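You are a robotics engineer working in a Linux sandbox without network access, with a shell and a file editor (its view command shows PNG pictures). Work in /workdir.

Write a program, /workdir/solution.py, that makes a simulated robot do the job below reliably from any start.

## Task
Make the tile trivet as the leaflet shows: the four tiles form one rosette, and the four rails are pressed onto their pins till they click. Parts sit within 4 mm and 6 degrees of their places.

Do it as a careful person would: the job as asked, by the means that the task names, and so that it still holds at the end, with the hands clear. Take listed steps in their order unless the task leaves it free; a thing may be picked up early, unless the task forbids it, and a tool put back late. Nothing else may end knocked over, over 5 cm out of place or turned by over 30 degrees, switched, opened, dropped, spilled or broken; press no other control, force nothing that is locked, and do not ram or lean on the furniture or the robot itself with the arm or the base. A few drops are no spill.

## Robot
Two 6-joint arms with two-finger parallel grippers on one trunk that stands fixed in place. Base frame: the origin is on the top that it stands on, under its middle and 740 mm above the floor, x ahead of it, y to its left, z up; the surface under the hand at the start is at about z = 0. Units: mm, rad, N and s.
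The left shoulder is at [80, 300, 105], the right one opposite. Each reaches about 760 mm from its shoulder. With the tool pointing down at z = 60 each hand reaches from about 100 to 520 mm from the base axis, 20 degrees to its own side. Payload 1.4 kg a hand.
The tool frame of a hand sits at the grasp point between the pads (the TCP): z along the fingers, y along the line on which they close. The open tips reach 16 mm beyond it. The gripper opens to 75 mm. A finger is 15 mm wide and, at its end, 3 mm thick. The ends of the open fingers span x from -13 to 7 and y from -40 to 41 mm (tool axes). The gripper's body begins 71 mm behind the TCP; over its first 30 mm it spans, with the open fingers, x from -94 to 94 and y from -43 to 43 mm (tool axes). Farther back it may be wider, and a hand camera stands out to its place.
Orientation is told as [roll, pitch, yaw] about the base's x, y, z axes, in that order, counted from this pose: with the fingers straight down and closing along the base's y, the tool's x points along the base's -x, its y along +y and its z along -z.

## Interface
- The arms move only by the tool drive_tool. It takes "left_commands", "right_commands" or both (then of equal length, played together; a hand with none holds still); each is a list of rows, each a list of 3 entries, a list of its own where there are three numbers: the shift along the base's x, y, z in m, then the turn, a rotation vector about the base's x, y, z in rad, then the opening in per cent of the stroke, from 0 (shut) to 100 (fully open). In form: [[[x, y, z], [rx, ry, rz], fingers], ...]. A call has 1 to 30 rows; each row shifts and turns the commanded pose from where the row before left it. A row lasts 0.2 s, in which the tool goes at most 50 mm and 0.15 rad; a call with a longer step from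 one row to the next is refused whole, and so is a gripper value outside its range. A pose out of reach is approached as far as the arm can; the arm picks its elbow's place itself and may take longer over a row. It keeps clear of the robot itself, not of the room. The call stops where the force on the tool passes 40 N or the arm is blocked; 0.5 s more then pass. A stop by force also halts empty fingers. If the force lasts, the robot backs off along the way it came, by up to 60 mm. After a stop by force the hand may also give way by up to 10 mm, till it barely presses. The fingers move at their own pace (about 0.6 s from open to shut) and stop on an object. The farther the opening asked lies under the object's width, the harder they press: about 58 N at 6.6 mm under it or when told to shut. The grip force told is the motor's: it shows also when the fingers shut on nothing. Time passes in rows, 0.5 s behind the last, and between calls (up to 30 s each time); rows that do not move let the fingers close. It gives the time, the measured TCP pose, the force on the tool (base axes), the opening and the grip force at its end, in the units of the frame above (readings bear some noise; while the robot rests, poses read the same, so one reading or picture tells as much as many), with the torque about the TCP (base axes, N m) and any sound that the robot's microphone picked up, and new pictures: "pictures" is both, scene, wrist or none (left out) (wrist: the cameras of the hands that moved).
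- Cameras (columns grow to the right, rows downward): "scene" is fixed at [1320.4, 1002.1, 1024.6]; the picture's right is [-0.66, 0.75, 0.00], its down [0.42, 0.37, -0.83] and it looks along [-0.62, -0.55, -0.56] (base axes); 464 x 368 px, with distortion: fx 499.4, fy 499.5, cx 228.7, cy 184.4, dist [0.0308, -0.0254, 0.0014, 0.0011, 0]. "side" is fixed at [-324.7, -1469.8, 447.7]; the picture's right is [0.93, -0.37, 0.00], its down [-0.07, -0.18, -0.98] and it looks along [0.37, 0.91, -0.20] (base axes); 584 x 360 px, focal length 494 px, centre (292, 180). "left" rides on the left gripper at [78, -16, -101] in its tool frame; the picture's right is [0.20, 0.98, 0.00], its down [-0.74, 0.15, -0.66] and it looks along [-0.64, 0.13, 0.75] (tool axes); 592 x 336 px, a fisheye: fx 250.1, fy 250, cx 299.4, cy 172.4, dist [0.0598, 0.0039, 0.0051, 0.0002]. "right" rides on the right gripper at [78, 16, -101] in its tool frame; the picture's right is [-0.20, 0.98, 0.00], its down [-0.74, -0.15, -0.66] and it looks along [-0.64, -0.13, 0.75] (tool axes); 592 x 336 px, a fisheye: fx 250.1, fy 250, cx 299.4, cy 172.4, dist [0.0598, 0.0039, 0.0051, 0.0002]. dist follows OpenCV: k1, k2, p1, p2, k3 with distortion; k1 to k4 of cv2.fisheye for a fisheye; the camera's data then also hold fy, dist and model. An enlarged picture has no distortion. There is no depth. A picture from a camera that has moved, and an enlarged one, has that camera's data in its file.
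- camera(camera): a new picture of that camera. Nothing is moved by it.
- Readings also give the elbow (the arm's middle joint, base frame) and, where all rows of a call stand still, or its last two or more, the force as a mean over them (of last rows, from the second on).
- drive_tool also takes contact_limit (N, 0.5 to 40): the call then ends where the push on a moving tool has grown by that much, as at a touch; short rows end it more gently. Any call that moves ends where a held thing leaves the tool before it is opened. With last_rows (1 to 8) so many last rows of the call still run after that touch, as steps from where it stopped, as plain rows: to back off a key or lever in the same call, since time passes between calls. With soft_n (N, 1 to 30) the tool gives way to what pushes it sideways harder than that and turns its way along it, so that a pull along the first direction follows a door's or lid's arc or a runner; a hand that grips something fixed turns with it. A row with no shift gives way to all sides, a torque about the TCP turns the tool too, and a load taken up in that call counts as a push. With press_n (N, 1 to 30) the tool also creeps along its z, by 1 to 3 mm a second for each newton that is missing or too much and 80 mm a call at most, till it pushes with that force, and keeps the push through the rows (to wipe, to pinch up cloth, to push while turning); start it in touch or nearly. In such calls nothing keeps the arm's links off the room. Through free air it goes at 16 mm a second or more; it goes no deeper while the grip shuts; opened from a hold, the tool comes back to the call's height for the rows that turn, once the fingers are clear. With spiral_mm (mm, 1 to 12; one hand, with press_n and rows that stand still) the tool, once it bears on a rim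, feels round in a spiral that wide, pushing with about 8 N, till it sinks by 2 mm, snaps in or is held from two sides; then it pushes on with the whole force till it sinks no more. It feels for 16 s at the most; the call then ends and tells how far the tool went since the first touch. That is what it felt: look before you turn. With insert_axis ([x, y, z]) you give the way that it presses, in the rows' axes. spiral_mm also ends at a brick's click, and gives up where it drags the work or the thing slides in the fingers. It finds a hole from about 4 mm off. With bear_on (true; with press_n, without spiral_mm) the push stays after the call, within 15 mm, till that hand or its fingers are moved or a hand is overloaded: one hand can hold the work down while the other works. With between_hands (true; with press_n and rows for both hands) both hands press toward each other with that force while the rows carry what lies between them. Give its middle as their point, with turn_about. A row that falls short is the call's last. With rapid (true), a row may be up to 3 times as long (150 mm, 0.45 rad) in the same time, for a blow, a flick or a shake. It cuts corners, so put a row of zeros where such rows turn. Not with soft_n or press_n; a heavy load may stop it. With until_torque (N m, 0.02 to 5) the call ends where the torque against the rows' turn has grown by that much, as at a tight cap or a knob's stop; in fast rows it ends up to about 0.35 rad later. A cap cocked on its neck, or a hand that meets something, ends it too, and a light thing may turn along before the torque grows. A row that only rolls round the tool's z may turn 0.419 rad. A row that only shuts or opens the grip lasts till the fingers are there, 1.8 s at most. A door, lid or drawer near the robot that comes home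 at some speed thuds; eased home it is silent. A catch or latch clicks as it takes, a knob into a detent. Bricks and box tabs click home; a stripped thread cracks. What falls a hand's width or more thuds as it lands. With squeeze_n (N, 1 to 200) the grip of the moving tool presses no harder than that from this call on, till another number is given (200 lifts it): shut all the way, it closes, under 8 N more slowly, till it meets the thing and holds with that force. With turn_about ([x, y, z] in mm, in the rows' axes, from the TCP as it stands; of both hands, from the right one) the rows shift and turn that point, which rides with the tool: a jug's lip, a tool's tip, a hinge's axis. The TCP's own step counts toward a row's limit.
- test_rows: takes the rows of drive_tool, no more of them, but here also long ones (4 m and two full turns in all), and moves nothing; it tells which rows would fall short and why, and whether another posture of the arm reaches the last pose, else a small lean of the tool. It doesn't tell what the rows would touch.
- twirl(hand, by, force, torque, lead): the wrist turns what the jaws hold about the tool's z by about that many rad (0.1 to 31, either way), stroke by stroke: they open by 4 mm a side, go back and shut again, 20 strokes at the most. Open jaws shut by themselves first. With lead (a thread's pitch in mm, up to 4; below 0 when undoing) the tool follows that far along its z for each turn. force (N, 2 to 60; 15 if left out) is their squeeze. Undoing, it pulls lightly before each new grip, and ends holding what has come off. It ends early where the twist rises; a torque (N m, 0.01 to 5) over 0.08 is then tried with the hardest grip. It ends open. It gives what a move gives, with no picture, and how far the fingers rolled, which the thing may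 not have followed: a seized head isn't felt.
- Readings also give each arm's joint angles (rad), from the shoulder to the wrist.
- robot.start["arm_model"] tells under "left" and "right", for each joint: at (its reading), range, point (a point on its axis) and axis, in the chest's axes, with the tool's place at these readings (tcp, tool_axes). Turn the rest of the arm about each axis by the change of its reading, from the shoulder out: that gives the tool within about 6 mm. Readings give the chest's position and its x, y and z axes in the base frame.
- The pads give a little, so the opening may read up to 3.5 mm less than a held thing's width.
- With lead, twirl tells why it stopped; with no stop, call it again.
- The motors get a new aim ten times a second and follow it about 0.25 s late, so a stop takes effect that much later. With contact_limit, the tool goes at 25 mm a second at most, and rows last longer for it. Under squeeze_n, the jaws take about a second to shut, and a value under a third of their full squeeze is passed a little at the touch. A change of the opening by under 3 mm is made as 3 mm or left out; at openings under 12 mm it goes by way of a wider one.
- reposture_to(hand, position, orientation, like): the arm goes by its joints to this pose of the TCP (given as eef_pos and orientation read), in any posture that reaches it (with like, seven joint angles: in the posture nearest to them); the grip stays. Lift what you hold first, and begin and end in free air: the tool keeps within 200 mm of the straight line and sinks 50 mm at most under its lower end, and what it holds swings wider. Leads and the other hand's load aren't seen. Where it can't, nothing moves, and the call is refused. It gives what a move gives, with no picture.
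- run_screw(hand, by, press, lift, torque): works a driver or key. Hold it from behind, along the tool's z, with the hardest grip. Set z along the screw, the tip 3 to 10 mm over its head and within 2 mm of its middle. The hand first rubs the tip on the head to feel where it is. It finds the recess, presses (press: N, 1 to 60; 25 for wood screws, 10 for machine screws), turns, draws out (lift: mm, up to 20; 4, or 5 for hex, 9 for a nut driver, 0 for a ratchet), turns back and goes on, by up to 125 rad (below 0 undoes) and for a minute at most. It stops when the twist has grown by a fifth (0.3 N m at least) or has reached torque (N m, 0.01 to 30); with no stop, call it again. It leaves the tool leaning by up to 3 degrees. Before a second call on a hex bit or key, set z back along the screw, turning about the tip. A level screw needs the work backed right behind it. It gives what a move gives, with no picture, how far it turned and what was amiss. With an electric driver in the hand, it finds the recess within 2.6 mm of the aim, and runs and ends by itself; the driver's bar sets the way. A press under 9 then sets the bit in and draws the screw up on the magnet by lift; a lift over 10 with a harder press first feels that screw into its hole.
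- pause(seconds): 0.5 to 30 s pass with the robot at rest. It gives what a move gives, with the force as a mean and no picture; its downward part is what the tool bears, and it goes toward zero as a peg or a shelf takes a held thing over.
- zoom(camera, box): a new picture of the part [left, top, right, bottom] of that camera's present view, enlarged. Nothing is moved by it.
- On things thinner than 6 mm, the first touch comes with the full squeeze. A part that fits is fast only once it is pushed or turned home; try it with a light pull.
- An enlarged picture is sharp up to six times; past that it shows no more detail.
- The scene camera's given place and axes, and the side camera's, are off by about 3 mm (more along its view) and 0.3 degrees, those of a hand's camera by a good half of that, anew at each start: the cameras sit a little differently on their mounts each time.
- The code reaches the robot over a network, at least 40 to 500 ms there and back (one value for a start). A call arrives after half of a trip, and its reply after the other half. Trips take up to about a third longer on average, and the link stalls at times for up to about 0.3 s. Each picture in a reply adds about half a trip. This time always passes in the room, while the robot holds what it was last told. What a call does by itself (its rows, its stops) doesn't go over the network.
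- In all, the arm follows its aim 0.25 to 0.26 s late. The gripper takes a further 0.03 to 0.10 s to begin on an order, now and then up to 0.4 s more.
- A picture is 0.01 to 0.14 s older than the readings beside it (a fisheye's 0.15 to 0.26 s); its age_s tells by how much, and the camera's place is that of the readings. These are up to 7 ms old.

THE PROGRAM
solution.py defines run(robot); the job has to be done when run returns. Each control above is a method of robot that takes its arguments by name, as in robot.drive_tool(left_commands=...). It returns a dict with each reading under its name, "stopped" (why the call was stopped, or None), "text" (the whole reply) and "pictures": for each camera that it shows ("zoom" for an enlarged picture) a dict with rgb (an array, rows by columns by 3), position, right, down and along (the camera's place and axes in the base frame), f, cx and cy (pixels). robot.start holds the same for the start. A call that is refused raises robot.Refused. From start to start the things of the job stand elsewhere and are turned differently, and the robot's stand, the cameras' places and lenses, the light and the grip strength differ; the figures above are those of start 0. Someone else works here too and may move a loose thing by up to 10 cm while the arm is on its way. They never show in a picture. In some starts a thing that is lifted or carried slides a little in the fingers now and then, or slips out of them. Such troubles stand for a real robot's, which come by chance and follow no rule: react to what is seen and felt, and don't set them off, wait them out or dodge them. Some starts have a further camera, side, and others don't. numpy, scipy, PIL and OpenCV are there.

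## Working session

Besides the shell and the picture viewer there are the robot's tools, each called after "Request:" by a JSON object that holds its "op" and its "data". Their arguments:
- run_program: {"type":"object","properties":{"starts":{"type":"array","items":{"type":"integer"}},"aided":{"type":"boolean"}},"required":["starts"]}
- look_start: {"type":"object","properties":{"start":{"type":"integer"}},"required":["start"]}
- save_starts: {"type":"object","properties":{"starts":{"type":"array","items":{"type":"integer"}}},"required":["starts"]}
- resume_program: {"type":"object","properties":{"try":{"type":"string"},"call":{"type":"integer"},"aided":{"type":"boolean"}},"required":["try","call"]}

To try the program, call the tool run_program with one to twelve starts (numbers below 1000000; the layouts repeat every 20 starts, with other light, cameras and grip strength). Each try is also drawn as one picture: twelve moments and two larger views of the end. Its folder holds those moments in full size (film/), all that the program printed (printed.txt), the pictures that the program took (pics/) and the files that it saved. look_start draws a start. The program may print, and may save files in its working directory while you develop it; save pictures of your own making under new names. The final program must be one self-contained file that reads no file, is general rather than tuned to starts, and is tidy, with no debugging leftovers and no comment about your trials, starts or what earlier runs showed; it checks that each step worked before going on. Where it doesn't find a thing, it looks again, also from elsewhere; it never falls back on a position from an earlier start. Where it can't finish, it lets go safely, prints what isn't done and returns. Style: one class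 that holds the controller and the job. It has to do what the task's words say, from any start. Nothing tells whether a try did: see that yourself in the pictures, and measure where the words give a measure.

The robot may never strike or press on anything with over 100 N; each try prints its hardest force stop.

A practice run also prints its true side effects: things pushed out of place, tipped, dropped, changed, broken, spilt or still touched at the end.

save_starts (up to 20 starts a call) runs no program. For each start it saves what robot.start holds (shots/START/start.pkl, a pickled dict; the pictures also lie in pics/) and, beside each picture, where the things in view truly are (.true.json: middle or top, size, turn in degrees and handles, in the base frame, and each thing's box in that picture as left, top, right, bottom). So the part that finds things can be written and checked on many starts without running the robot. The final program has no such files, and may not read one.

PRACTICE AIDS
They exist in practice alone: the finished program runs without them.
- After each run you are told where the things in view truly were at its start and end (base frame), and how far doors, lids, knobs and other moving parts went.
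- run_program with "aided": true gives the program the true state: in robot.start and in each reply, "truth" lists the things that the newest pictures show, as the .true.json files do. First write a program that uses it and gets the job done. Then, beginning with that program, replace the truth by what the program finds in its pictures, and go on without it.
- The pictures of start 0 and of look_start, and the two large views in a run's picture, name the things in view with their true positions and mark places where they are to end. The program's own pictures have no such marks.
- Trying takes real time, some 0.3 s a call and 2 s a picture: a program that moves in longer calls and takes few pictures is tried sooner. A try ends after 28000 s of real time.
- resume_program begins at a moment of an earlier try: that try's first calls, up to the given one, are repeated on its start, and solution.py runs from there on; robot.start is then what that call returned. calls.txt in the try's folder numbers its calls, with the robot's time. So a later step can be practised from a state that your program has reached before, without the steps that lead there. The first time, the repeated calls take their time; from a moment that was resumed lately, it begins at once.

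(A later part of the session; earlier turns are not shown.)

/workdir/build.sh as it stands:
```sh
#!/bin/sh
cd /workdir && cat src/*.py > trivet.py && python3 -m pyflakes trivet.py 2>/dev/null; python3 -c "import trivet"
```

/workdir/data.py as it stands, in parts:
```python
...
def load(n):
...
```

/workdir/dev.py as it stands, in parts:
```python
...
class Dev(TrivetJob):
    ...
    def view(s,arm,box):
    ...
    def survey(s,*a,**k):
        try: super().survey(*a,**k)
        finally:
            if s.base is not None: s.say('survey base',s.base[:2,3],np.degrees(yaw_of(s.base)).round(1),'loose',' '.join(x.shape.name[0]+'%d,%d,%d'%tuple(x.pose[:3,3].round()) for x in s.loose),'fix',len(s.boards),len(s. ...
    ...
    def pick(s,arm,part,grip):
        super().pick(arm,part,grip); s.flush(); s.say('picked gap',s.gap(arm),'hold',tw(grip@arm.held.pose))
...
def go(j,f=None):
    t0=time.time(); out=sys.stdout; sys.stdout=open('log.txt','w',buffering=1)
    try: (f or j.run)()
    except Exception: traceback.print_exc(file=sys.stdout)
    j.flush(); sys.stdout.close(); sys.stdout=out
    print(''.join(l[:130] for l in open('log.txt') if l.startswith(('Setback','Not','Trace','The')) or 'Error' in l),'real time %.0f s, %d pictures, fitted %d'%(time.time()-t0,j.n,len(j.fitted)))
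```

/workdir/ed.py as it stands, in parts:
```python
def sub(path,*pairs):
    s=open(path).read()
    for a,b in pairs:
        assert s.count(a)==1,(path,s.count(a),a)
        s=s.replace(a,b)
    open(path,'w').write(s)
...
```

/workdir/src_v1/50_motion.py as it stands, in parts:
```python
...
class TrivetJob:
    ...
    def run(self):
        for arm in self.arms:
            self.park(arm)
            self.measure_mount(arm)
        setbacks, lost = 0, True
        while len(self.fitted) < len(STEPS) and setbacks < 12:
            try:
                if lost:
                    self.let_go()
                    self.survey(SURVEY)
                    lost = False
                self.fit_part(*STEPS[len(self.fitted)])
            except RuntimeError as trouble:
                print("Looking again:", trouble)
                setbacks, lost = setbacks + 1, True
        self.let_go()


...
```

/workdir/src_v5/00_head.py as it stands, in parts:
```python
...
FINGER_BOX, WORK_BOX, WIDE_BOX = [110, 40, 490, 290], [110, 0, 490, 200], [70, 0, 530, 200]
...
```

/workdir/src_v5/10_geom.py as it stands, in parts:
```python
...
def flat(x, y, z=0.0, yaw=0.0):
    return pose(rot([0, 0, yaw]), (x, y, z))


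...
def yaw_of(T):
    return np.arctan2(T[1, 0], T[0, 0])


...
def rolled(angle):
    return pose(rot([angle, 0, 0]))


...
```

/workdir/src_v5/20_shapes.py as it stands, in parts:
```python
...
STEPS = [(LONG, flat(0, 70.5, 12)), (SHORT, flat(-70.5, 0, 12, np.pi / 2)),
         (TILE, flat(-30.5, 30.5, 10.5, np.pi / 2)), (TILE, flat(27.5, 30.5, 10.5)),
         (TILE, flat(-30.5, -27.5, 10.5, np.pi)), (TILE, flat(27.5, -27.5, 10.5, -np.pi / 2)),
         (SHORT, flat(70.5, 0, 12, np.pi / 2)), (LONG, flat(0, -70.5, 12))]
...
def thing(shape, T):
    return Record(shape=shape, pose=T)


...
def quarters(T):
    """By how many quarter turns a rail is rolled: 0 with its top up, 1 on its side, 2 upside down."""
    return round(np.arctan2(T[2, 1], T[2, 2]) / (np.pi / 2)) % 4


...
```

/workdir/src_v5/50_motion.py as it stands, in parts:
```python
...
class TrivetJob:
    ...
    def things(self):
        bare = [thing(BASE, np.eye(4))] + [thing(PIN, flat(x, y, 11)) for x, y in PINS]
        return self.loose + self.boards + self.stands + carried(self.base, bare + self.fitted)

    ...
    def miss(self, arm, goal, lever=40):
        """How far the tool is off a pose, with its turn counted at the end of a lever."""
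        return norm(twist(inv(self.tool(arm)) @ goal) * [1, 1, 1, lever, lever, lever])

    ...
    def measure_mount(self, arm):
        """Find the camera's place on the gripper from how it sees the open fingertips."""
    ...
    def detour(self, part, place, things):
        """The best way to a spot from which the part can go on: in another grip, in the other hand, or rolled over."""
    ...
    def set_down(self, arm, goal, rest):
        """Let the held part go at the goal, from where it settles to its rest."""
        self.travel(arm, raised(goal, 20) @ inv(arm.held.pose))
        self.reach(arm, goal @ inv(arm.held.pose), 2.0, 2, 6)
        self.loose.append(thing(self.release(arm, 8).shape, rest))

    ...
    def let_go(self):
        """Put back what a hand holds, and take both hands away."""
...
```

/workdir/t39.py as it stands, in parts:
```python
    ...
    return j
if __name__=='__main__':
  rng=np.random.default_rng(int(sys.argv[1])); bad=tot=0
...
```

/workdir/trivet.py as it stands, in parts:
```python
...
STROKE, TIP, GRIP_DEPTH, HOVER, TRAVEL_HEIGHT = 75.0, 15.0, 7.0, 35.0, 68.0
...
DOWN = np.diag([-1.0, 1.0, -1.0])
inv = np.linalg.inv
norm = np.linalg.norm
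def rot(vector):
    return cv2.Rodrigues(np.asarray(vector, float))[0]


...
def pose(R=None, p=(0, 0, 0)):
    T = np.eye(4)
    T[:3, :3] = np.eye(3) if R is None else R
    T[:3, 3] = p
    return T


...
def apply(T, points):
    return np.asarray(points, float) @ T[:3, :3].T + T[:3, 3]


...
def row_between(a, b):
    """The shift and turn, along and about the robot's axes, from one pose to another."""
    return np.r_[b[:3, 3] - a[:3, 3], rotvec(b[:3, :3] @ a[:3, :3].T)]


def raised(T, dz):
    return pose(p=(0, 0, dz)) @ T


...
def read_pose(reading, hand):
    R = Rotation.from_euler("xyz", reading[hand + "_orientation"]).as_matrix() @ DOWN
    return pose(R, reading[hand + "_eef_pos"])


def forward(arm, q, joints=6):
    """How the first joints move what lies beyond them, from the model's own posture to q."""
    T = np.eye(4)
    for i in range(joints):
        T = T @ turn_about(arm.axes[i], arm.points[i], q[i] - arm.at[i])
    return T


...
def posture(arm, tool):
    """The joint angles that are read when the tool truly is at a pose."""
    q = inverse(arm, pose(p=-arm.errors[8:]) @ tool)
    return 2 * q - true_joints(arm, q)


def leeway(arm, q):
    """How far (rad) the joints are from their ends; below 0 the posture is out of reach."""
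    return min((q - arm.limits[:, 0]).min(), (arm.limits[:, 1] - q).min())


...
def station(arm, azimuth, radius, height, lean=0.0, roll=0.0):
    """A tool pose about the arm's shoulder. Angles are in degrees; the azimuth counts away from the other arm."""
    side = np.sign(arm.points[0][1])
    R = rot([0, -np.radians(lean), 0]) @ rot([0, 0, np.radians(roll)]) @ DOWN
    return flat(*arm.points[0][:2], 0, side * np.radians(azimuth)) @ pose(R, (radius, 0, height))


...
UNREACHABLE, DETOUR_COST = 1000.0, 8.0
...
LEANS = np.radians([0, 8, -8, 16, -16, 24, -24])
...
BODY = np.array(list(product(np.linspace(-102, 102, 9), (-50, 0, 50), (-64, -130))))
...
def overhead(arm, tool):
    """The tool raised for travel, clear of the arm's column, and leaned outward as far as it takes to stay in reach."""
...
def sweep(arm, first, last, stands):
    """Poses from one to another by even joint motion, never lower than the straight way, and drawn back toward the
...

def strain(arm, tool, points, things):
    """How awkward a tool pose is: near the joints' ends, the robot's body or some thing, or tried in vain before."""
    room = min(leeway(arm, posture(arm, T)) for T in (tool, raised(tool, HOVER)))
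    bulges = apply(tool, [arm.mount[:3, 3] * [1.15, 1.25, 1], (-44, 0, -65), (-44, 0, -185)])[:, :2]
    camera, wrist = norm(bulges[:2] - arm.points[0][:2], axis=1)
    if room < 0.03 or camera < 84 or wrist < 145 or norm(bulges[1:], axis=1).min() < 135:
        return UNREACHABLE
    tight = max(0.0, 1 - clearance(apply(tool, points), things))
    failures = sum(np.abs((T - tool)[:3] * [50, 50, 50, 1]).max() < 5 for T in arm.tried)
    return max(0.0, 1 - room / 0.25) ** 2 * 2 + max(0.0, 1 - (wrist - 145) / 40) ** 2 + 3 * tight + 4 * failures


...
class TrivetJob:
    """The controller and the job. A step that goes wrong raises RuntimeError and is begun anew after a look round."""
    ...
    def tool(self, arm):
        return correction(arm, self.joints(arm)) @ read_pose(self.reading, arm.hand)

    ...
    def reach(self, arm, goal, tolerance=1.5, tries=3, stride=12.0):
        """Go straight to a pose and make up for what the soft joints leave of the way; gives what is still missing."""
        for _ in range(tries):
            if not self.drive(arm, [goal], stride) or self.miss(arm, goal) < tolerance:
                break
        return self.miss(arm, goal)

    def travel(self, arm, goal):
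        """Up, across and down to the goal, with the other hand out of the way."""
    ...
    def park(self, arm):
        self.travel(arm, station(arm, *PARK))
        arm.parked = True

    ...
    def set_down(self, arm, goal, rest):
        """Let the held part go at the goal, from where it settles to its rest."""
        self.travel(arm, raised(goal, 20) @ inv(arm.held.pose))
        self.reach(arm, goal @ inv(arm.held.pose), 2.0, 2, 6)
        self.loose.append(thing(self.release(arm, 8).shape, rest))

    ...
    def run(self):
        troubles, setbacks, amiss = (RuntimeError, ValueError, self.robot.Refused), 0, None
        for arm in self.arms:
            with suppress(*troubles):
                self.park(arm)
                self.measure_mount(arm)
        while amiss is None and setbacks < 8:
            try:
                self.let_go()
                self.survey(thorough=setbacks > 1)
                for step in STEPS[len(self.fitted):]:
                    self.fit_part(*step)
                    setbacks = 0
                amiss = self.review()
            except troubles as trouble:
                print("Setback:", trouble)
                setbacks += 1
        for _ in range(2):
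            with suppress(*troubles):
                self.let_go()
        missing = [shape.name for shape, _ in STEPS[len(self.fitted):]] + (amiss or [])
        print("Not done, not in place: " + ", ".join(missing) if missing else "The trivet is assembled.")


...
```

View /workdir/v/a.png

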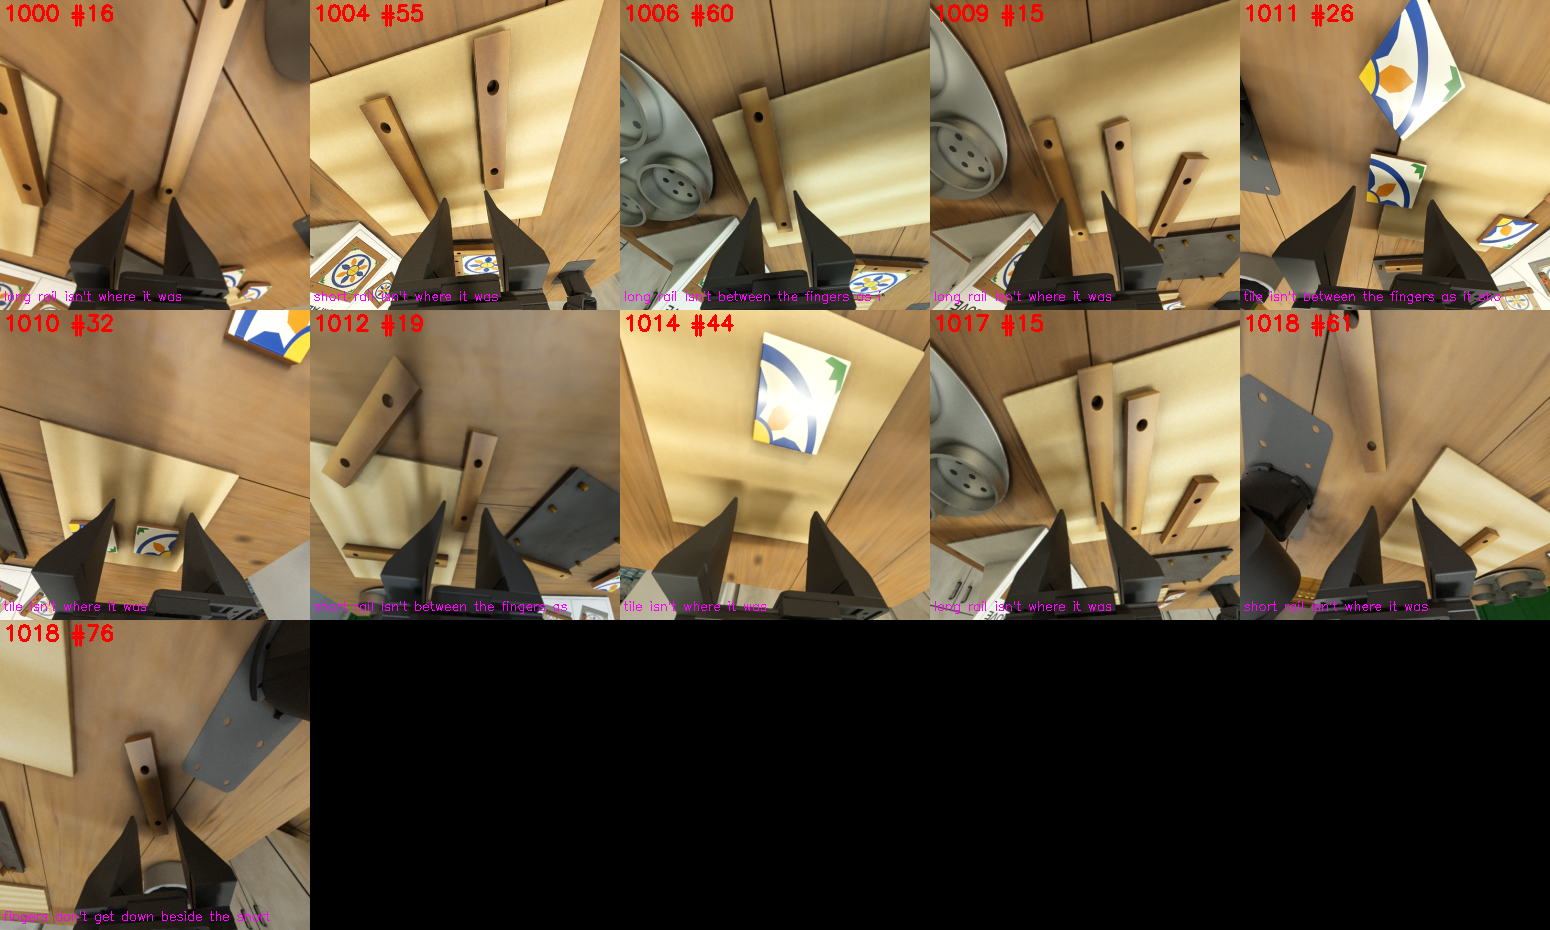

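```bash
cd /workdir && sed -n 232,244p runs/029_start1015/calls.txt | tr '\n' ';'; echo; awk '$4=="zoom"{n++} n==76' runs/029_start1018/calls.txt | tr '\n' ';'; cat > solution.py <<'E'
import sys,pickle; sys.path.insert(0,'/workdir')
from trivet import *
def run(robot):
    job=TrivetJob(robot); out=[]
    for arm in job.arms: job.park(arm)
    rng=np.random.default_rng(0)
    for arm in job.arms:
        job.travel(arm,station(arm,-10,280,100))
        here=read_pose(job.reading,arm.hand); side=np.sign(arm.points[0][1]); n=0
        while n<450:
            roll=rng.choice([0,0,50,-50,67,-67]); lean=rng.choice(LEANS)
            p=np.array([rng.uniform(60,300),side*rng.uniform(-200,330),rng.choice([21,31])])
            T=pose(rot(rng.uniform(-np.pi,np.pi)*Z)@rot(np.radians(roll)*X)@rot(lean*Y)@DOWN,p)
            if strain(arm,T,BODY,[])>=UNREACHABLE: continue
            q=posture(arm,T)
            pts=[apply(forward(arm,q,k),arm.points[k]) for k in (2,3)]+[apply(forward(arm,q,4),arm.wrist)]+list(apply(T,BODY))
            near=min(min(norm(np.array(pts)[:,:2]-c,axis=1).min() for c in [(0,0)]+[a.points[0][:2] for a in job.arms if a is not arm]), abs(np.degrees(q[0]))>65 and 100 or 999)
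            if near>190 and rng.random()<.9: continue
            path=sweep(arm,overhead(arm,job.tool(arm)),overhead(arm,T),[])
            path=path[::max(1,len(path)//12)][:-1]+[path[-1],T]
            P=[here]+[forward(arm,posture(arm,x))@arm.tool for x in path]
            rows=[row_between(a,b) for a,b in zip(P,P[1:])]
            try: r=robot.test_rows(**{arm.hand+'_commands':[[list(x[:3]/1000),list(x[3:]),100] for x in rows]})
            except robot.Refused as e: continue
            out.append((arm.hand,T,q,len(rows),r['text'],roll)); n+=1
        job.park(arm)
    pickle.dump((job.arms,out),open('log.pkl','wb'))
E
```

```text
232 334.8 s drive_tool;233 335.9 s drive_tool;234 336.0 s zoom;235 337.1 s drive_tool;236 338.4 s drive_tool;237 339.3 s drive_tool;238 340.4 s drive_tool;239 341.6 s drive_tool;240 343.8 s drive_tool;241 347.8 s drive_tool;242 349.7 s drive_tool;243 349.9 s zoom;244 352.6 s drive_tool;
293 422.3 s zoom;294 423.4 s drive_tool;295 424.5 s drive_tool;296 425.3 s drive_tool;297 426.1 s drive_tool;298 426.9 s drive_tool;299 428.1 s drive_tool;300 434.8 s drive_tool;301 437.2 s drive_tool;302 439.0 s drive_tool;
```

Request:
{"op": "resume_program", "data": {"try": "029_start1015", "call": 1}}

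```text
start 1015: the program crashed; ended at 3 s after 0 calls; force stops 0; side effects: none; picture: runs/032_start1015/film.png
truly, at the start (base frame, mm): trivet base middle [326.0, 141.0, 11.0], turned -169.0 degrees; patterned tile middle [290.0, 293.0, 15.0], turned 80.0 degrees; patterned tile middle [403.0, 329.0, 15.0], turned 0.0 degrees; patterned tile middle [370.0, 440.0, 15.0], turned 5.0 degrees; patterned tile middle [219.0, 429.0, 10.0], turned -146.0 degrees; long rail middle [214.0, -67.0, 17.0], turned 104.0 degrees; short rail middle [350.0, -43.0, 17.0], turned 106.0 degrees; long rail middle [386.0, -155.0, 17.0], turned 50.0 degrees; short rail middle [171.0, -176.0, 14.0], turned 92.0 degrees; tile board middle [356.0, 361.0, 5.0], turned -89.0 degrees; trivet leaflet middle [578.0, 170.0, 133.0], turned -88.0 degrees; jar carrier middle [575.0, -213.0, 16.0], turned -90.0 degrees; rail board middle [323.0, -117.0, 5.0], turned -88.0 degrees
truly, at the end (base frame, mm): trivet base middle [326.0, 141.0, 11.0], turned -169.0 degrees; patterned tile middle [290.0, 293.0, 15.0], turned 80.0 degrees; patterned tile middle [403.0, 329.0, 15.0], turned 0.0 degrees; patterned tile middle [370.0, 440.0, 15.0], turned 5.0 degrees; patterned tile middle [219.0, 429.0, 10.0], turned -146.0 degrees; long rail middle [214.0, -67.0, 17.0], turned 104.0 degrees; short rail middle [350.0, -43.0, 17.0], turned 106.0 degrees; long rail middle [386.0, -155.0, 17.0], turned 50.0 degrees; short rail middle [171.0, -176.0, 14.0], turned 92.0 degrees; jar carrier middle [575.0, -213.0, 16.0], turned -90.0 degrees; tile board middle [356.0, 361.0, 5.0], turned -89.0 degrees; rail board middle [323.0, -117.0, 5.0], turned -88.0 degrees
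Traceback (most recent call last):
  File "solution.py", line 4, in run
    job=TrivetJob(robot); out=[]
  File "/workdir/trivet.py", line 860, in __init__
    self.arms = [make_arm(robot.start, hand) for hand in HANDS]
                 ~~~~~~~~^^^^^^^^^^^^^^^^^^^
  File "/workdir/trivet.py", line 96, in make_arm
    picture = start["pictures"][hand]
              ~~~~~~~~~~~~~~~~~^^^^^^
KeyError: 'left'
```

Request:
{"op": "run_program", "data": {"starts": [1015]}}

```text
start 1015: the program ran to its end; ended at 168 s after 906 calls; force stops 0; side effects: none; picture: runs/033_start1015/film.png
truly, at the start (base frame, mm): trivet base middle [326.0, 141.0, 11.0], turned -169.0 degrees; patterned tile middle [290.0, 293.0, 15.0], turned 80.0 degrees; patterned tile middle [403.0, 329.0, 15.0], turned 0.0 degrees; patterned tile middle [370.0, 440.0, 15.0], turned 5.0 degrees; patterned tile middle [219.0, 429.0, 10.0], turned -146.0 degrees; long rail middle [214.0, -67.0, 17.0], turned 104.0 degrees; short rail middle [350.0, -43.0, 17.0], turned 106.0 degrees; long rail middle [386.0, -155.0, 17.0], turned 50.0 degrees; short rail middle [171.0, -176.0, 14.0], turned 92.0 degrees; tile board middle [356.0, 361.0, 5.0], turned -89.0 degrees; trivet leaflet middle [578.0, 170.0, 133.0], turned -88.0 degrees; jar carrier middle [575.0, -213.0, 16.0], turned -90.0 degrees; rail board middle [323.0, -117.0, 5.0], turned -88.0 degrees
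truly, at the end (base frame, mm): trivet base middle [326.0, 141.0, 11.0], turned -169.0 degrees; patterned tile middle [290.0, 293.0, 15.0], turned 80.0 degrees; patterned tile middle [403.0, 329.0, 15.0], turned 0.0 degrees; patterned tile middle [370.0, 440.0, 15.0], turned 5.0 degrees; patterned tile middle [219.0, 429.0, 10.0], turned -146.0 degrees; long rail middle [214.0, -67.0, 17.0], turned 104.0 degrees; short rail middle [350.0, -43.0, 17.0], turned 106.0 degrees; long rail middle [386.0, -155.0, 17.0], turned 50.0 degrees; short rail middle [171.0, -176.0, 14.0], turned 92.0 degrees; tile board middle [356.0, 361.0, 5.0], turned -89.0 degrees; rail board middle [323.0, -117.0, 5.0], turned -88.0 degrees
```

```bash
cd /workdir && cp trivet.py solution.py && cat > t40.py <<'E'
import pickle,re,sys
from trivet import *
import matplotlib; matplotlib.use('Agg'); import matplotlib.pyplot as plt
arms,out=pickle.load(open('runs/033_start1015/log.pkl','rb'))
A={a.hand:a for a in arms}
from collections import Counter
rows=[]
for h,T,q,n,text,roll in out:
    m=re.search(r'fall short: row ([\d, ]+)',text)
    bad=[int(x) for x in m.group(1).replace(',',' ').split()] if m else []
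    rows.append((h,T,q,n in bad,len(bad)>0,text,roll))
print(Counter((r[3],r[4],re.sub(r'[-\d.,]+','#',r[5])[:110].split('(')[-1][:50]) for r in rows))
def feats(arm,q):
    e=apply(forward(arm,q,2),arm.points[2]); j4=apply(forward(arm,q,3),arm.points[3]); w=apply(forward(arm,q,4),arm.wrist); T=forward(arm,q)@arm.tool
    other=[a for a in arms if a is not arm][0].points[0][:2]
    line=np.vstack([np.linspace(e,j4,12),np.linspace(j4,w,4)])
    return norm(line[:,:2],axis=1).min(), norm(w[:2]), norm(apply(T,BODY)[:,:2],axis=1).min(), min(norm(apply(T,BODY)[:,:2]-other,axis=1).min(),norm(w[:2]-other)), w[2],j4[2]
if __name__=='__main__':
    F=np.array([feats(A[r[0]],r[2]) for r in rows]); bad=np.array([r[3] for r in rows]); mid=np.array([r[4] for r in rows])&~bad
    fig,ax=plt.subplots(1,3,figsize=(16,5.5))
    for a,(i,j) in zip(ax,[(0,2),(0,5),(3,1)]):
        a.scatter(F[~bad,i],F[~bad,j],s=6,c='g'); a.scatter(F[bad,i],F[bad,j],s=14,c='r'); a.scatter(F[mid,i],F[mid,j],s=14,c='b'); a.set_xlabel(i); a.set_ylabel(j); a.grid()
    plt.tight_layout(); plt.savefig('v/a.png',dpi=85)
E
python3 t40.py
```

```text
Traceback (most recent call last):
  File "/workdir/t40.py", line 3, in <module>
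    import matplotlib; matplotlib.use('Agg'); import matplotlib.pyplot as plt
    ^^^^^^^^^^^^^^^^^
ModuleNotFoundError: No module named 'matplotlib'
```

```bash
cd /workdir && python3 - <<'E'
s=open('t40.py').read().replace("import matplotlib; matplotlib.use('Agg'); import matplotlib.pyplot as plt\n","")
i=s.index("    fig,ax")
s=s[:i]+'''    ims=[]
    for i,j in [(0,2),(0,5),(3,1)]:
        im=np.full((500,500,3),255,np.uint8)
        for g in range(0,500,50):
            cv2.line(im,(g,0),(g,500),(220,220,220)); cv2.line(im,(0,500-g),(500,500-g),(220,220,220))
        for f,b,m in zip(F,bad,mid): cv2.circle(im,(int(f[i]*2),int(500-f[j]*2)),2+int(b or m),(0,0,255) if b else (255,0,0) if m else (0,160,0),-1)
        cv2.putText(im,'x%d y%d grid 25'%(i,j),(5,20),0,.6,(0,0,0),1); ims.append(im)
    cv2.imwrite('v/a.png',np.hstack(ims))
'''
open('t40.py','w').write(s)
E
python3 t40.py
```

```text
Counter({(False, False, 'every row is in reach'): 826, (True, True, "row #: the arm would meet the robot's body; short "): 68, (True, True, 'row #: the arm would meet the other arm; short by '): 6})
```

View /workdir/v/a.png

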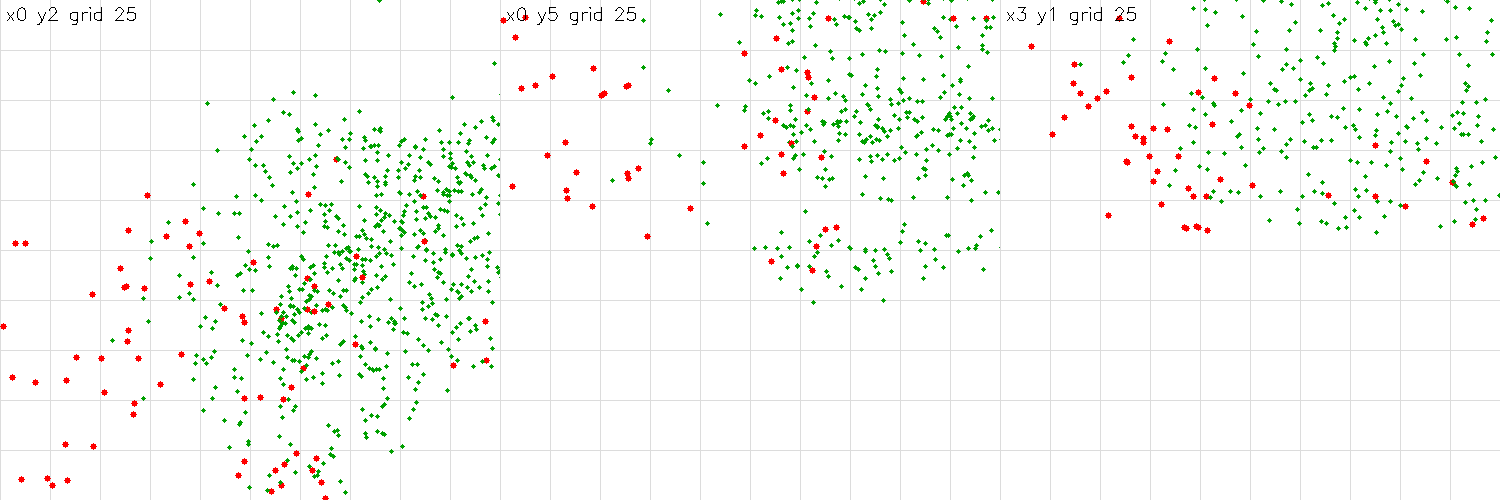

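```bash
cd /workdir && cat > t41.py <<'E'
from t40 import *
np.set_printoptions(precision=0,suppress=True,linewidth=200)
def f2(arm,q):
    T=forward(arm,q)@arm.tool; other=[a for a in arms if a is not arm][0].points[0][:2]; own=arm.points[0][:2]
    cam=apply(T,arm.mount[:3,3]*[1.15,1.25,1])[:2]; g=apply(T,[(-44,0,-65),(-44,0,-185),(0,0,0),(-94,0,-85),(94,0,-85)])[:,:2]
    P=np.vstack([cam,g])
    return np.r_[feats(arm,q)[0],norm(P,axis=1),norm(P-other,axis=1),norm(P-own,axis=1)]
F=np.array([f2(A[r[0]],r[2]) for r in rows]); bad=np.array([r[3] for r in rows])
print('fore | trunk: cam g65 wrist tcp back front | other ... | own ...')
left=bad.copy(); keep=np.ones(len(bad),bool)
# greedy thresholds
for it in range(7):
    best=None
    for j in range(F.shape[1]):
        for t in np.unique(F[left,j])+.5:
            hit=keep&(F[:,j]<t); s=(hit&bad).sum()-.5*(hit&~bad).sum()
            if best is None or s>best[0]: best=(s,j,t,(hit&bad).sum(),(hit&~bad).sum())
    if best is None: break
    print(best); keep&=F[:,best[1]]>=best[2]; left=bad&keep
for i in np.where(left)[0]: print(rows[i][0][0],rows[i][6],F[i],rows[i][5][-75:-25])
E
python3 t41.py
```

```text
Counter({(False, False, 'every row is in reach'): 826, (True, True, "row #: the arm would meet the robot's body; short "): 68, (True, True, 'row #: the arm would meet the other arm; short by '): 6})
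fore | trunk: cam g65 wrist tcp back front | other ... | own ...
(np.float64(32.0), 8, np.float64(169.17030893396822), np.int64(41), np.int64(18))
(np.float64(9.0), 1, np.float64(34.87221751880434), np.int64(10), np.int64(2))
(np.float64(5.5), 14, np.float64(155.6051095104511), np.int64(9), np.int64(7))
(np.float64(2.0), 0, np.float64(69.9720372261346), np.int64(2), np.int64(0))
(np.float64(1.5), 16, np.float64(120.29282490979479), np.int64(2), np.int64(1))
(np.float64(0.0), 1, np.float64(36.99309323009066), np.int64(1), np.int64(2))
(np.float64(0.0), 8, np.float64(170.38583634374584), np.int64(1), np.int64(2))
l 67 [168. 215. 259. 152. 311. 260. 238. 495. 466. 367. 537. 433. 517. 112. 227. 255. 192. 277.  96.] does with the tool turned by [-0.122, 0.192, 0.14]
l 0 [105. 194. 167. 173. 159. 189. 180. 120. 183. 194. 154. 220. 140. 498. 428. 423. 446. 415. 485.] es with the tool turned by [-0.244, -0.105, 0.035]
l 0 [152. 268. 142. 154. 170. 112. 263. 518. 431. 437. 447. 414. 505. 146. 169. 164. 156. 195. 164.] oes with the tool turned by [0.175, 0.489, -0.035]
l 0 [164. 287. 183. 161. 228. 151. 285. 482. 435. 431. 447. 431. 467. 244. 184. 175. 215. 170. 264.] does with the tool turned by [0.244, -0.017, 0.07]
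l 50 [154. 218. 236. 142. 285. 233. 243. 500. 443. 377. 506. 406. 521. 106. 231. 237. 202. 279.  94.] es with the tool turned by [-0.157, 0.209, -0.035]
r 0 [178. 269. 150. 184. 160. 129. 258. 509. 437. 451. 442. 427. 491. 168. 163. 160. 159. 177. 183.] does with the tool turned by [-0.227, 0.07, 0.105]
r 0 [227. 105. 204. 233. 157. 251. 118. 404. 463. 478. 440. 490. 421. 201. 158. 167. 160. 173. 189.] does with the tool turned by [-0.244, 0.087, 0.07]
r -67 [ 95. 146. 219. 143. 256. 236. 169. 348. 255. 192. 331. 206. 359. 274. 412. 412. 385. 459. 276.] es with the tool turned by [-0.035, -0.262, 0.035]
```

```bash
cd /workdir && cat > solution.py <<'E'
import sys; sys.path.insert(0,'/workdir')
import numpy as np
def run(robot):
    s=robot.start
    print([l for l in s['text'].split('\n') if 'left_' not in l and 'chest' not in l and 'joint' not in l],s['stopped'])
    r=robot.zoom(camera='right',box=[110,40,490,290])
    print([t for t in r['truth'] if 'short' in str(t.get('name'))])
E
```

```text
(no output)
```

Request:
{"op": "resume_program", "data": {"try": "029_start1015", "call": 238, "aided": true}}

```text
start 1015: the program ran to its end; ended at 341 s after 1 calls; force stops 0; side effects: tv short1 is still touched; picture: runs/034_start1015/film.png
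truly, at the start (base frame, mm): trivet base middle [326.0, 141.0, 11.0], turned -169.0 degrees; patterned tile middle [290.0, 293.0, 15.0], turned 80.0 degrees; patterned tile middle [403.0, 329.0, 15.0], turned 0.0 degrees; patterned tile middle [370.0, 440.0, 15.0], turned 5.0 degrees; patterned tile middle [219.0, 429.0, 10.0], turned -146.0 degrees; long rail middle [214.0, -67.0, 17.0], turned 104.0 degrees; short rail middle [350.0, -43.0, 17.0], turned 106.0 degrees; long rail middle [386.0, -155.0, 17.0], turned 50.0 degrees; short rail middle [171.0, -176.0, 14.0], turned 92.0 degrees; tile board middle [356.0, 361.0, 5.0], turned -89.0 degrees; trivet leaflet middle [578.0, 170.0, 133.0], turned -88.0 degrees; jar carrier middle [575.0, -213.0, 16.0], turned -90.0 degrees; rail board middle [323.0, -117.0, 5.0], turned -88.0 degrees
truly, at the end (base frame, mm): trivet base middle [326.0, 141.0, 11.0], turned -169.0 degrees; patterned tile middle [305.0, 106.0, 16.0], turned -169.0 degrees; patterned tile middle [362.0, 117.0, 16.0], turned -79.0 degrees; patterned tile middle [350.0, 174.0, 16.0], turned 12.0 degrees; patterned tile middle [293.0, 163.0, 16.0], turned 101.0 degrees; long rail middle [214.0, -67.0, 17.0], turned 104.0 degrees; short rail middle [395.0, 155.0, 18.0], turned -168.0 degrees; long rail middle [340.0, 72.0, 18.0], turned 11.0 degrees; short rail middle [171.0, -176.0, 14.0], turned 92.0 degrees; rail board middle [323.0, -117.0, 5.0], turned -88.0 degrees; tile board middle [356.0, 361.0, 5.0], turned -89.0 degrees; jar carrier middle [575.0, -213.0, 16.0], turned -90.0 degrees
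['time: 340.4', 'right_eef_pos: [164.9, -171.8, 29.4]', 'right_orientation: [0.026, -0.241, -0.004]', 'right_ft_force: [-0.5, -0.2, -0.4]', 'right_mean force: [-0.55, -0.05, 0.16]', 'right_moment: [-0.03, -0.02, -0.02]', 'right_finger_gap: 20.9', 'right_grip_force: 52.9', 'right_elbow: [-0.1, -369.0, 344.0]'] None
[{'name': 'short rail', 'centre': [395.0, 155.0, 18.0], 'size': [22.0, 117.0, 13.0], 'yaw': -168.0, 'tilt': 0, 'foot_top_z': [11.0, 24.0]}, {'name': 'short rail', 'centre': [171.0, -176.0, 14.0], 'size': [22.0, 117.0, 13.0], 'yaw': 92.0, 'tilt': 7, 'foot_top_z': [0.0, 27.0]}]
```

Request:
{"op": "resume_program", "data": {"try": "029_start1015", "call": 239, "aided": true}}

```text
start 1015: the program ran to its end; ended at 342 s after 1 calls; force stops 0; side effects: tv short1 is still touched; picture: runs/035_start1015/film.png
truly, at the start (base frame, mm): trivet base middle [326.0, 141.0, 11.0], turned -169.0 degrees; patterned tile middle [290.0, 293.0, 15.0], turned 80.0 degrees; patterned tile middle [403.0, 329.0, 15.0], turned 0.0 degrees; patterned tile middle [370.0, 440.0, 15.0], turned 5.0 degrees; patterned tile middle [219.0, 429.0, 10.0], turned -146.0 degrees; long rail middle [214.0, -67.0, 17.0], turned 104.0 degrees; short rail middle [350.0, -43.0, 17.0], turned 106.0 degrees; long rail middle [386.0, -155.0, 17.0], turned 50.0 degrees; short rail middle [171.0, -176.0, 14.0], turned 92.0 degrees; tile board middle [356.0, 361.0, 5.0], turned -89.0 degrees; trivet leaflet middle [578.0, 170.0, 133.0], turned -88.0 degrees; jar carrier middle [575.0, -213.0, 16.0], turned -90.0 degrees; rail board middle [323.0, -117.0, 5.0], turned -88.0 degrees
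truly, at the end (base frame, mm): trivet base middle [326.0, 141.0, 11.0], turned -169.0 degrees; patterned tile middle [305.0, 106.0, 16.0], turned -169.0 degrees; patterned tile middle [362.0, 117.0, 16.0], turned -79.0 degrees; patterned tile middle [350.0, 174.0, 16.0], turned 12.0 degrees; patterned tile middle [293.0, 163.0, 16.0], turned 101.0 degrees; long rail middle [214.0, -67.0, 17.0], turned 104.0 degrees; short rail middle [395.0, 155.0, 18.0], turned -168.0 degrees; long rail middle [340.0, 72.0, 18.0], turned 11.0 degrees; short rail middle [169.0, -176.0, 35.0], turned 92.0 degrees; rail board middle [323.0, -117.0, 5.0], turned -88.0 degrees; tile board middle [356.0, 361.0, 5.0], turned -89.0 degrees; jar carrier middle [575.0, -213.0, 16.0], turned -90.0 degrees
['time: 341.6', 'right_eef_pos: [163.2, -172.6, 51.0]', 'right_orientation: [0.031, -0.244, -0.004]', 'right_ft_force: [-2.0, 1.0, -5.0]', 'right_moment: [0.02, -0.11, -0.1]', 'right_finger_gap: 20.9', 'right_grip_force: 52.6', 'right_elbow: [-6.0, -375.9, 339.8]'] None
[{'name': 'short rail', 'centre': [395.0, 155.0, 18.0], 'size': [22.0, 117.0, 13.0], 'yaw': -168.0, 'tilt': 0, 'foot_top_z': [11.0, 24.0]}, {'name': 'short rail', 'centre': [169.0, -176.0, 35.0], 'size': [22.0, 117.0, 13.0], 'yaw': 92.0, 'tilt': 7, 'foot_top_z': [21.0, 49.0]}]
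```

```bash
cd /workdir && cp trivet.py solution.py && cat ed.py && cat t13.py && cat t39.py && python3 - <<'E'
from ed import *
sub(P,('''def strain(arm, tool, points, things):
    """How awkward a tool pose is: near the joints' ends, the robot's body or some thing, or tried in vain before."""
    room = min(leeway(arm, posture(arm, T)) for T in (tool, raised(tool, HOVER)))
    bulges = apply(tool, [arm.mount[:3, 3] * [1.15, 1.25, 1], (-44, 0, -65), (-44, 0, -185)])[:, :2]
    camera, wrist = norm(bulges[:2] - arm.points[0][:2], axis=1)
    if room < 0.03 or camera < 84 or wrist < 145 or norm(bulges[1:], axis=1).min() < 135:
        return UNREACHABLE
''','''def off_body(arm, tool):
    """How much room the camera, gripper, wrist and forearm have toward the trunk and both arms' columns."""
    camera, gripper, wrist = apply(tool, [arm.mount[:3, 3] * [1.15, 1.25, 1], (-44, 0, -65), (-44, 0, -185)])[:, :2]
    column = arm.points[0][:2]
    forearm = np.linspace(column, wrist, 16)
    return min(norm(camera - column) - 84, norm(gripper - column) - 145, norm(gripper - column * [1, -1]) - 175,
               norm(camera) - 45, norm(gripper) - 135, norm(wrist) - 135, norm(forearm, axis=1).min() - 85)


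def strain(arm, tool, points, things):
    """How awkward a tool pose is: near the joints' ends, the robot's body or some thing, or tried in vain before."""
    room, spare = min(leeway(arm, posture(arm, T)) for T in (tool, raised(tool, HOVER))), off_body(arm, tool)
    if room < 0.03 or spare < 0:
        return UNREACHABLE
'''),('max(0.0, 1 - room / 0.25) ** 2 * 2 + max(0.0, 1 - (wrist - 145) / 40) ** 2 + 3 * tight','2 * max(0.0, 1 - room / 0.25) ** 2 + 4 * max(0.0, 1 - spare / 40) ** 2 + 3 * tight'))
sub(M,('''        self.reach(arm, goal @ inv(arm.held.pose), 2.0, 2, 6)
''','''        if self.reach(arm, goal @ inv(arm.held.pose), 2.0, 2, 6) > 8:
            raise RuntimeError("the %s doesn't get down to where it is to rest" % arm.held.shape.name)
'''),('setbacks < 8','setbacks < 12'))
E
./build.sh; cat > t42.py <<'E'
from t40 import *
S=np.array([off_body(A[r[0]],forward(A[r[0]],r[2])@A[r[0]].tool) for r in rows]); bad=np.array([r[3] for r in rows])
for a,b in zip([-200,0,5,10,15,20,30,40],[0,5,10,15,20,30,40,999]):
    k=(S>=a)&(S<b); print(a,b,k.sum(),bad[k].sum())
for i in np.where(bad&(S>8))[0]: print(rows[i][6],rows[i][1][:3,3].round(),S[i].round(),np.degrees(rows[i][2]).round(),rows[i][5][30:110])
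E
python3 t42.py
```

```text
def sub(path,*pairs):
    s=open(path).read()
    for a,b in pairs:
        assert s.count(a)==1,(path,s.count(a),a)
        s=s.replace(a,b)
    open(path,'w').write(s)
def between(path,a,b):
    s=open(path).read(); i=s.index(a); return s[i:s.index(b,i)] if b else s[i:]
H,G,S,V,P,M=['/workdir/src/'+n+'.py' for n in ('00_head','10_geom','20_shapes','30_vision','40_plan','50_motion')]
from data import *
import time,sys
SH={'base':BASE,'tile':TILE,'long rail':LONG,'short rail':SHORT,'leaflet':LEAFLET}
for n in map(int,sys.argv[1:]) if sys.argv[1:] else range(20,40):
    arms,T=pickle.load(open('v/things%d.pkl'%n,'rb'))
    T=[thing(SH.get(a) or BOARDS[int(h[0]>110)],p) for a,h,p in T]
    j=TrivetJob.__new__(TrivetJob); j.arms=arms; [setattr(a,"tried",[]) for a in arms]; j.fitted=[]; j.base=T[0].pose
    j.base = j.base if j.base[:2, 1] @ (j.base[:2, 3] - arms[0].points[0][:2]) > 0 else j.base @ HALF_TURN
    j.boards=[x for x in T if x.shape.name=='board']; j.stands=[thing(STAND,x.pose@flat(0,0,-96)) for x in T if x.shape is LEAFLET]; j.loose=[thing(x.shape,squared(x.shape,x.pose)) for x in T[1:] if x.shape.name not in('board','leaflet')]
    j.loose=[with_top(x,[],j.boards+[thing(BASE,j.base)]) for x in j.loose]
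    for x in j.loose:
        if quarters(x.pose): print('  on side',x.pose[:3,3],'top',x.pose[:3,2])
    out=[];t0=time.time()
    for shape,place in STEPS:
        for k in range(4):
            try: m=j.plan(shape,place)
            except RuntimeError as e: out.append('FAIL '+str(e)); break
            j.loose=[x for x in j.loose if x is not m.part]
            lean=np.degrees(np.arccos(np.abs(m.grip[:3,2]).max()))
            if hasattr(m,'rest'):
                j.loose.append(thing(shape,m.rest)); out.append('[%s%.0f/%.0f@%d,%d,%d]'%(m.arm.hand[0],m.cost,lean,*m.rest[:3,3]))
            else: out.append('%s%.0f/%.0f'%(m.arm.hand[0].upper(),m.cost,lean)); break
        j.fitted.append(thing(shape,place))
    print(n,'%.0fs'%(time.time()-t0),' '.join(out),flush=True)
import pickle,sys,time
from trivet import *
SH={'base':BASE,'tile':TILE,'long rail':LONG,'short rail':SHORT,'leaflet':LEAFLET}
def job(n):
    arms,T=pickle.load(open('v/things%d.pkl'%n,'rb'))
    T=[thing(SH.get(a) or BOARDS[int(h[0]>110)],p) for a,h,p in T]
    j=TrivetJob.__new__(TrivetJob); j.arms=arms; [setattr(a,"tried",[]) for a in arms]; j.fitted=[]; j.base=T[0].pose
    j.base = j.base if j.base[:2, 1] @ (j.base[:2, 3] - arms[0].points[0][:2]) > 0 else j.base @ HALF_TURN
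    j.boards=[x for x in T if x.shape.name=='board']; j.stands=[thing(STAND,x.pose@flat(0,0,-96)) for x in T if x.shape is LEAFLET]; j.loose=[thing(x.shape,squared(x.shape,x.pose)) for x in T[1:] if x.shape.name not in('board','leaflet')]
    j.loose=[with_top(x,[],j.boards+[thing(BASE,j.base)]) for x in j.loose]
    return j
if __name__=='__main__':
  rng=np.random.default_rng(int(sys.argv[1])); bad=tot=0
  for n in range(20,40):
    for trial in range(int(sys.argv[2])):
        j=job(n)
        while True:
            p=j.loose[rng.integers(8)]; a=rng.uniform(0,7); d=rng.uniform(40,100); c=p.pose[:2,3]+d*np.array([np.cos(a),np.sin(a)])
            on=any(outside(b,np.r_[c,b.pose[2,3]])<0 for b in j.boards)
            q=thing(p.shape,flat(*c,10*on+p.shape.half[2],yaw_of(p.pose)+rng.uniform(-.3,.3)))
            C=apply(q.pose,q.shape.core)
            if all(min(outside(o,np.c_[C[:,:2],np.full(len(C),o.pose[2,3])]))>6 for o in j.loose+[thing(BASE,j.base)] if o is not p) and outside(j.stands[0],C).min()>0 and min(norm(C[:,:2]-x.points[0][:2],axis=1).min() for x in j.arms)>60 and c[1]>-440: break
        p.pose=q.pose; tot+=1; worst=0
        for shape,place in STEPS:
            for k in range(4):
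                try: m=j.plan(shape,place)
                except RuntimeError as e: print(n,'FAIL',shape.name,'moved',p.shape.name,c.round(),'by %.0f'%d,'yaw %.0f'%np.degrees(yaw_of(p.pose)),flush=True); bad+=1; break
                j.loose=[x for x in j.loose if x is not m.part]
                if hasattr(m,'rest'): j.loose.append(thing(shape,m.rest))
                else: break
            else: print(n,'LOOP',shape.name,c.round(),flush=True); bad+=1
            j.fitted.append(thing(shape,place))
  print(bad,'of',tot)
Counter({(False, False, 'every row is in reach'): 826, (True, True, "row #: the arm would meet the robot's body; short "): 68, (True, True, 'row #: the arm would meet the other arm; short by '): 6})
-200 0 99 56
0 5 41 5
5 10 39 6
10 15 45 3
15 20 31 3
20 30 72 1
30 40 71 0
40 999 502 0
0 [ 65. 179.  31.] 10.0 [ 75.   5. 132.  67.  84.  13.] w 13 (row 13: the arm would meet the robot's body; short by 4.0 mm and 0.0 rad; 
67 [230. 209.  21.] 17.0 [ 68.  29. 127.  70. 149.  60.] w 12 (row 12: the arm would meet the robot's body; short by 31.0 mm and 0.0 rad;
-50 [106. 189.  21.] 20.0 [ 39.  17. 131.  73.  58. -58.] w 10 (row 10: the arm would meet the robot's body; short by 11.0 mm and 0.0 rad;
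0 [190. 127.  21.] 26.0 [  76.  -16.  147.   45.  105. -106.] w 18 (row 18: the arm would meet the robot's body; short by 8.0 mm and 0.0 rad; 
0 [124. 158.  21.] 10.0 [ 49. -22. 146.  56.  90.  82.] w 15 (row 15: the arm would meet the robot's body; short by 8.0 mm and 0.0 rad; 
0 [  75. -140.   31.] 15.0 [ 75. -22. 144.  59.  66. -90.] ow 15 (row 15: the arm would meet the robot's body; short by 11.0 mm and 0.0 rad
0 [  72. -139.   21.] 13.0 [ 54. -15. 147.  54.  75.  72.] ow 14 (row 14: the arm would meet the robot's body; short by 13.0 mm and 0.0 rad
0 [ 119. -173.   31.] 9.0 [ 64. -31. 148.  56.  76. -58.] ow 11 (row 11: the arm would meet the robot's body; short by 19.0 mm and 0.0 rad
```

```bash
cd /workdir && (python3 t13.py > v/new13.txt 2>&1 & cp trivet.py /tmp/new.py; mkdir -p /tmp/old && cp trivet_v5.py /tmp/old/trivet.py && cp t13.py data.py /tmp/old/ && cd /tmp/old && ln -sfn /workdir/v v && ln -sfn /workdir/runs runs && python3 t13.py > /workdir/v/old13.txt 2>&1; wait); grep -v 'on side' v/old13.txt > /tmp/a; grep -v 'on side' v/new13.txt > /tmp/b; paste -d'\n' /tmp/a /tmp/b | cut -c1-170
```

```text
20 4s [r8/0@179,0,6] L0/0 L0/0 L0/0 L0/0 L0/0 L0/0 R1/8 R2/16
20 4s [r8/0@179,0,6] L0/0 L0/0 L0/0 L0/0 L0/0 L0/0 R3/8 R2/16
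21 3s R0/0 R3/8 L0/0 L0/0 L0/0 L0/0 R0/0 R2/16
21 3s R0/0 R4/16 L0/0 L0/0 L0/0 L0/0 R0/0 R2/16
22 3s L3/16 L0/0 L0/0 L0/0 L0/0 L0/0 L0/8 R0/0
22 3s L3/16 L0/8 L0/0 L0/0 L0/0 L0/0 R1/8 R0/0
23 3s R0/8 R0/0 L0/8 L1/8 L2/16 L0/0 R0/0 R0/0
23 3s R0/8 R0/0 L0/8 L1/8 L2/16 L1/0 R0/0 R0/0
24 3s R0/0 L0/0 L0/0 L0/0 L0/0 L0/0 R1/8 L4/16
24 3s R0/0 L0/0 L0/0 L0/0 L0/0 L0/0 R1/8 L4/16
25 3s R1/8 L0/8 L0/0 L0/0 L0/0 L1/8 L0/0 R6/24
25 3s R1/8 L0/8 L0/0 L0/0 L0/0 L1/8 R1/8 R6/24
26 3s R0/0 R0/0 L0/0 L1/8 L0/0 L0/0 R0/0 R0/0
26 3s R2/0 R0/0 L2/8 L1/8 L0/0 L0/0 R0/0 R0/0
27 3s L2/8 L0/0 L0/0 L0/0 L1/8 L0/0 L0/0 R1/8
27 3s L2/8 L0/0 L0/0 L0/0 L0/0 L1/8 R1/8 R1/8
28 3s L3/16 L0/0 L3/16 L0/0 L2/8 L0/0 L2/8 R1/8
28 3s L3/16 L0/0 L3/16 L0/0 L4/8 L0/0 L2/8 R1/8
29 3s R0/0 R0/0 L0/0 L0/0 L0/0 L0/0 [r8/0@399,0,6] R0/0 R0/0
29 4s R0/0 R0/0 L1/0 L0/0 L0/0 L0/0 [r10/0@399,0,6] R0/0 R0/0
30 3s R2/8 L2/8 L2/16 L0/0 L0/0 L0/0 R3/16 L2/16
30 3s R2/8 L3/8 L2/16 L0/0 L0/0 L0/0 R3/16 L2/16
31 4s R1/8 [r9/8@199,-20,6] L0/0 L0/0 L1/8 L0/0 L0/0 R0/0 R0/0
31 4s R1/8 [r9/8@199,-20,6] L0/0 L0/0 L1/8 L0/0 L0/0 R0/0 R0/0
32 3s R1/8 L0/0 L1/8 L0/0 L0/0 L0/0 R1/0 R0/8
32 3s R1/8 L0/0 L1/8 L1/0 L0/0 L0/0 R2/8 R0/8
33 3s R0/0 R1/8 L1/0 L1/0 R1/8 L0/0 R0/0 R1/8
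33 3s R0/0 R1/8 L1/8 L1/8 L1/8 L0/0 R0/0 R1/8
34 3s R2/8 L0/0 L0/0 L2/8 L0/0 L0/0 R2/16 L6/24
34 3s R2/8 L0/0 L0/0 L5/8 L0/0 L0/0 R3/16 L6/24
35 3s R1/8 L0/0 L0/0 L0/0 L0/0 L0/0 R1/8 L0/0
35 3s R1/8 L0/0 L0/0 L0/0 L0/0 L0/0 R1/8 L0/0
36 3s R0/0 R0/0 R0/0 L3/8 L0/0 L0/0 R0/0 R0/0
36 3s R0/0 R0/0 R0/0 L5/8 L0/0 L0/0 R0/0 R0/0
37 3s R2/8 R2/16 L0/8 L0/0 L1/0 L0/0 R0/0 R0/0
37 3s R2/8 L2/16 L0/8 L0/0 L2/8 L0/0 R5/16 R1/8
38 3s R1/8 R1/8 L0/0 L1/8 L0/0 L3/16 R1/0 R0/0
38 3s R1/8 R1/8 L0/0 L1/8 L0/0 L3/16 R3/0 R0/0
39 3s R5/24 R7/24 L0/8 L0/0 L0/0 L0/0 R0/0 R0/0
39 3s R5/24 R7/24 L0/8 L0/0 L0/0 L0/0 R0/0 R0/0
```

```bash
cd /workdir && cat > rolltest.py <<'E'
import sys; sys.path.insert(0,'/workdir')
from dev import *
class Roll(Dev):
    save=False
    def true(s,arm,part):
        s.view(arm,WIDE_BOX)
        c=[t for t in s.robot.truth if t['name']==part.shape.name]
        return min(c,key=lambda t:norm(np.array(t['centre'])-part.pose[:3,3])) if c else None
    def release(s,arm,extra):
        t=s.true(arm,thing(arm.held.shape,s.tool(arm)@arm.held.pose))
        s.before=(t['tilt'],t['foot_top_z'][0]) if t else None; s.missed=s.miss(arm,s.goal@inv(arm.held.pose))
        return super().release(arm,extra)
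    def test(s):
        for arm in s.arms: s.park(arm); s.measure_mount(arm)
        s.survey(False)
        for shape,place in (STEPS[6],STEPS[7],STEPS[1],STEPS[0]):
            parts=[p for p in s.loose if p.shape is shape]; part=parts[0]
            if not quarters(part.pose): part.pose=part.pose@rolled(np.pi)
            try:
                while quarters(part.pose):
                    q=quarters(part.pose); m=s.detour(part,place,s.things())
                    if m.cost>=UNREACHABLE: print('The roll has no plan'); break
                    s.goal=m.goal
                    s.pick(m.arm,part,m.grip); s.set_down(m.arm,m.goal,m.rest); part=s.loose[-1]
                    t=s.true(m.arm,part)
                    print('The',shape.name[0],m.arm.hand[0],'q',q,'at',part.pose[:3,3].round(),'miss %.1f'%s.missed,'before',s.before,'after',t and (t['tilt'],apply(inv(flat(*part.pose[:3,3],yaw_of(part.pose))),t['centre']).round()))
            except RuntimeError as e:
                print('Setback',e); s.let_go(); s.survey(False)
        s.let_go()
def run(robot): j=Roll(robot); go(j,j.test)
E
echo 'import sys; sys.path.insert(0,"/workdir")
from rolltest import run' > solution.py
```

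```text
(no output)
```

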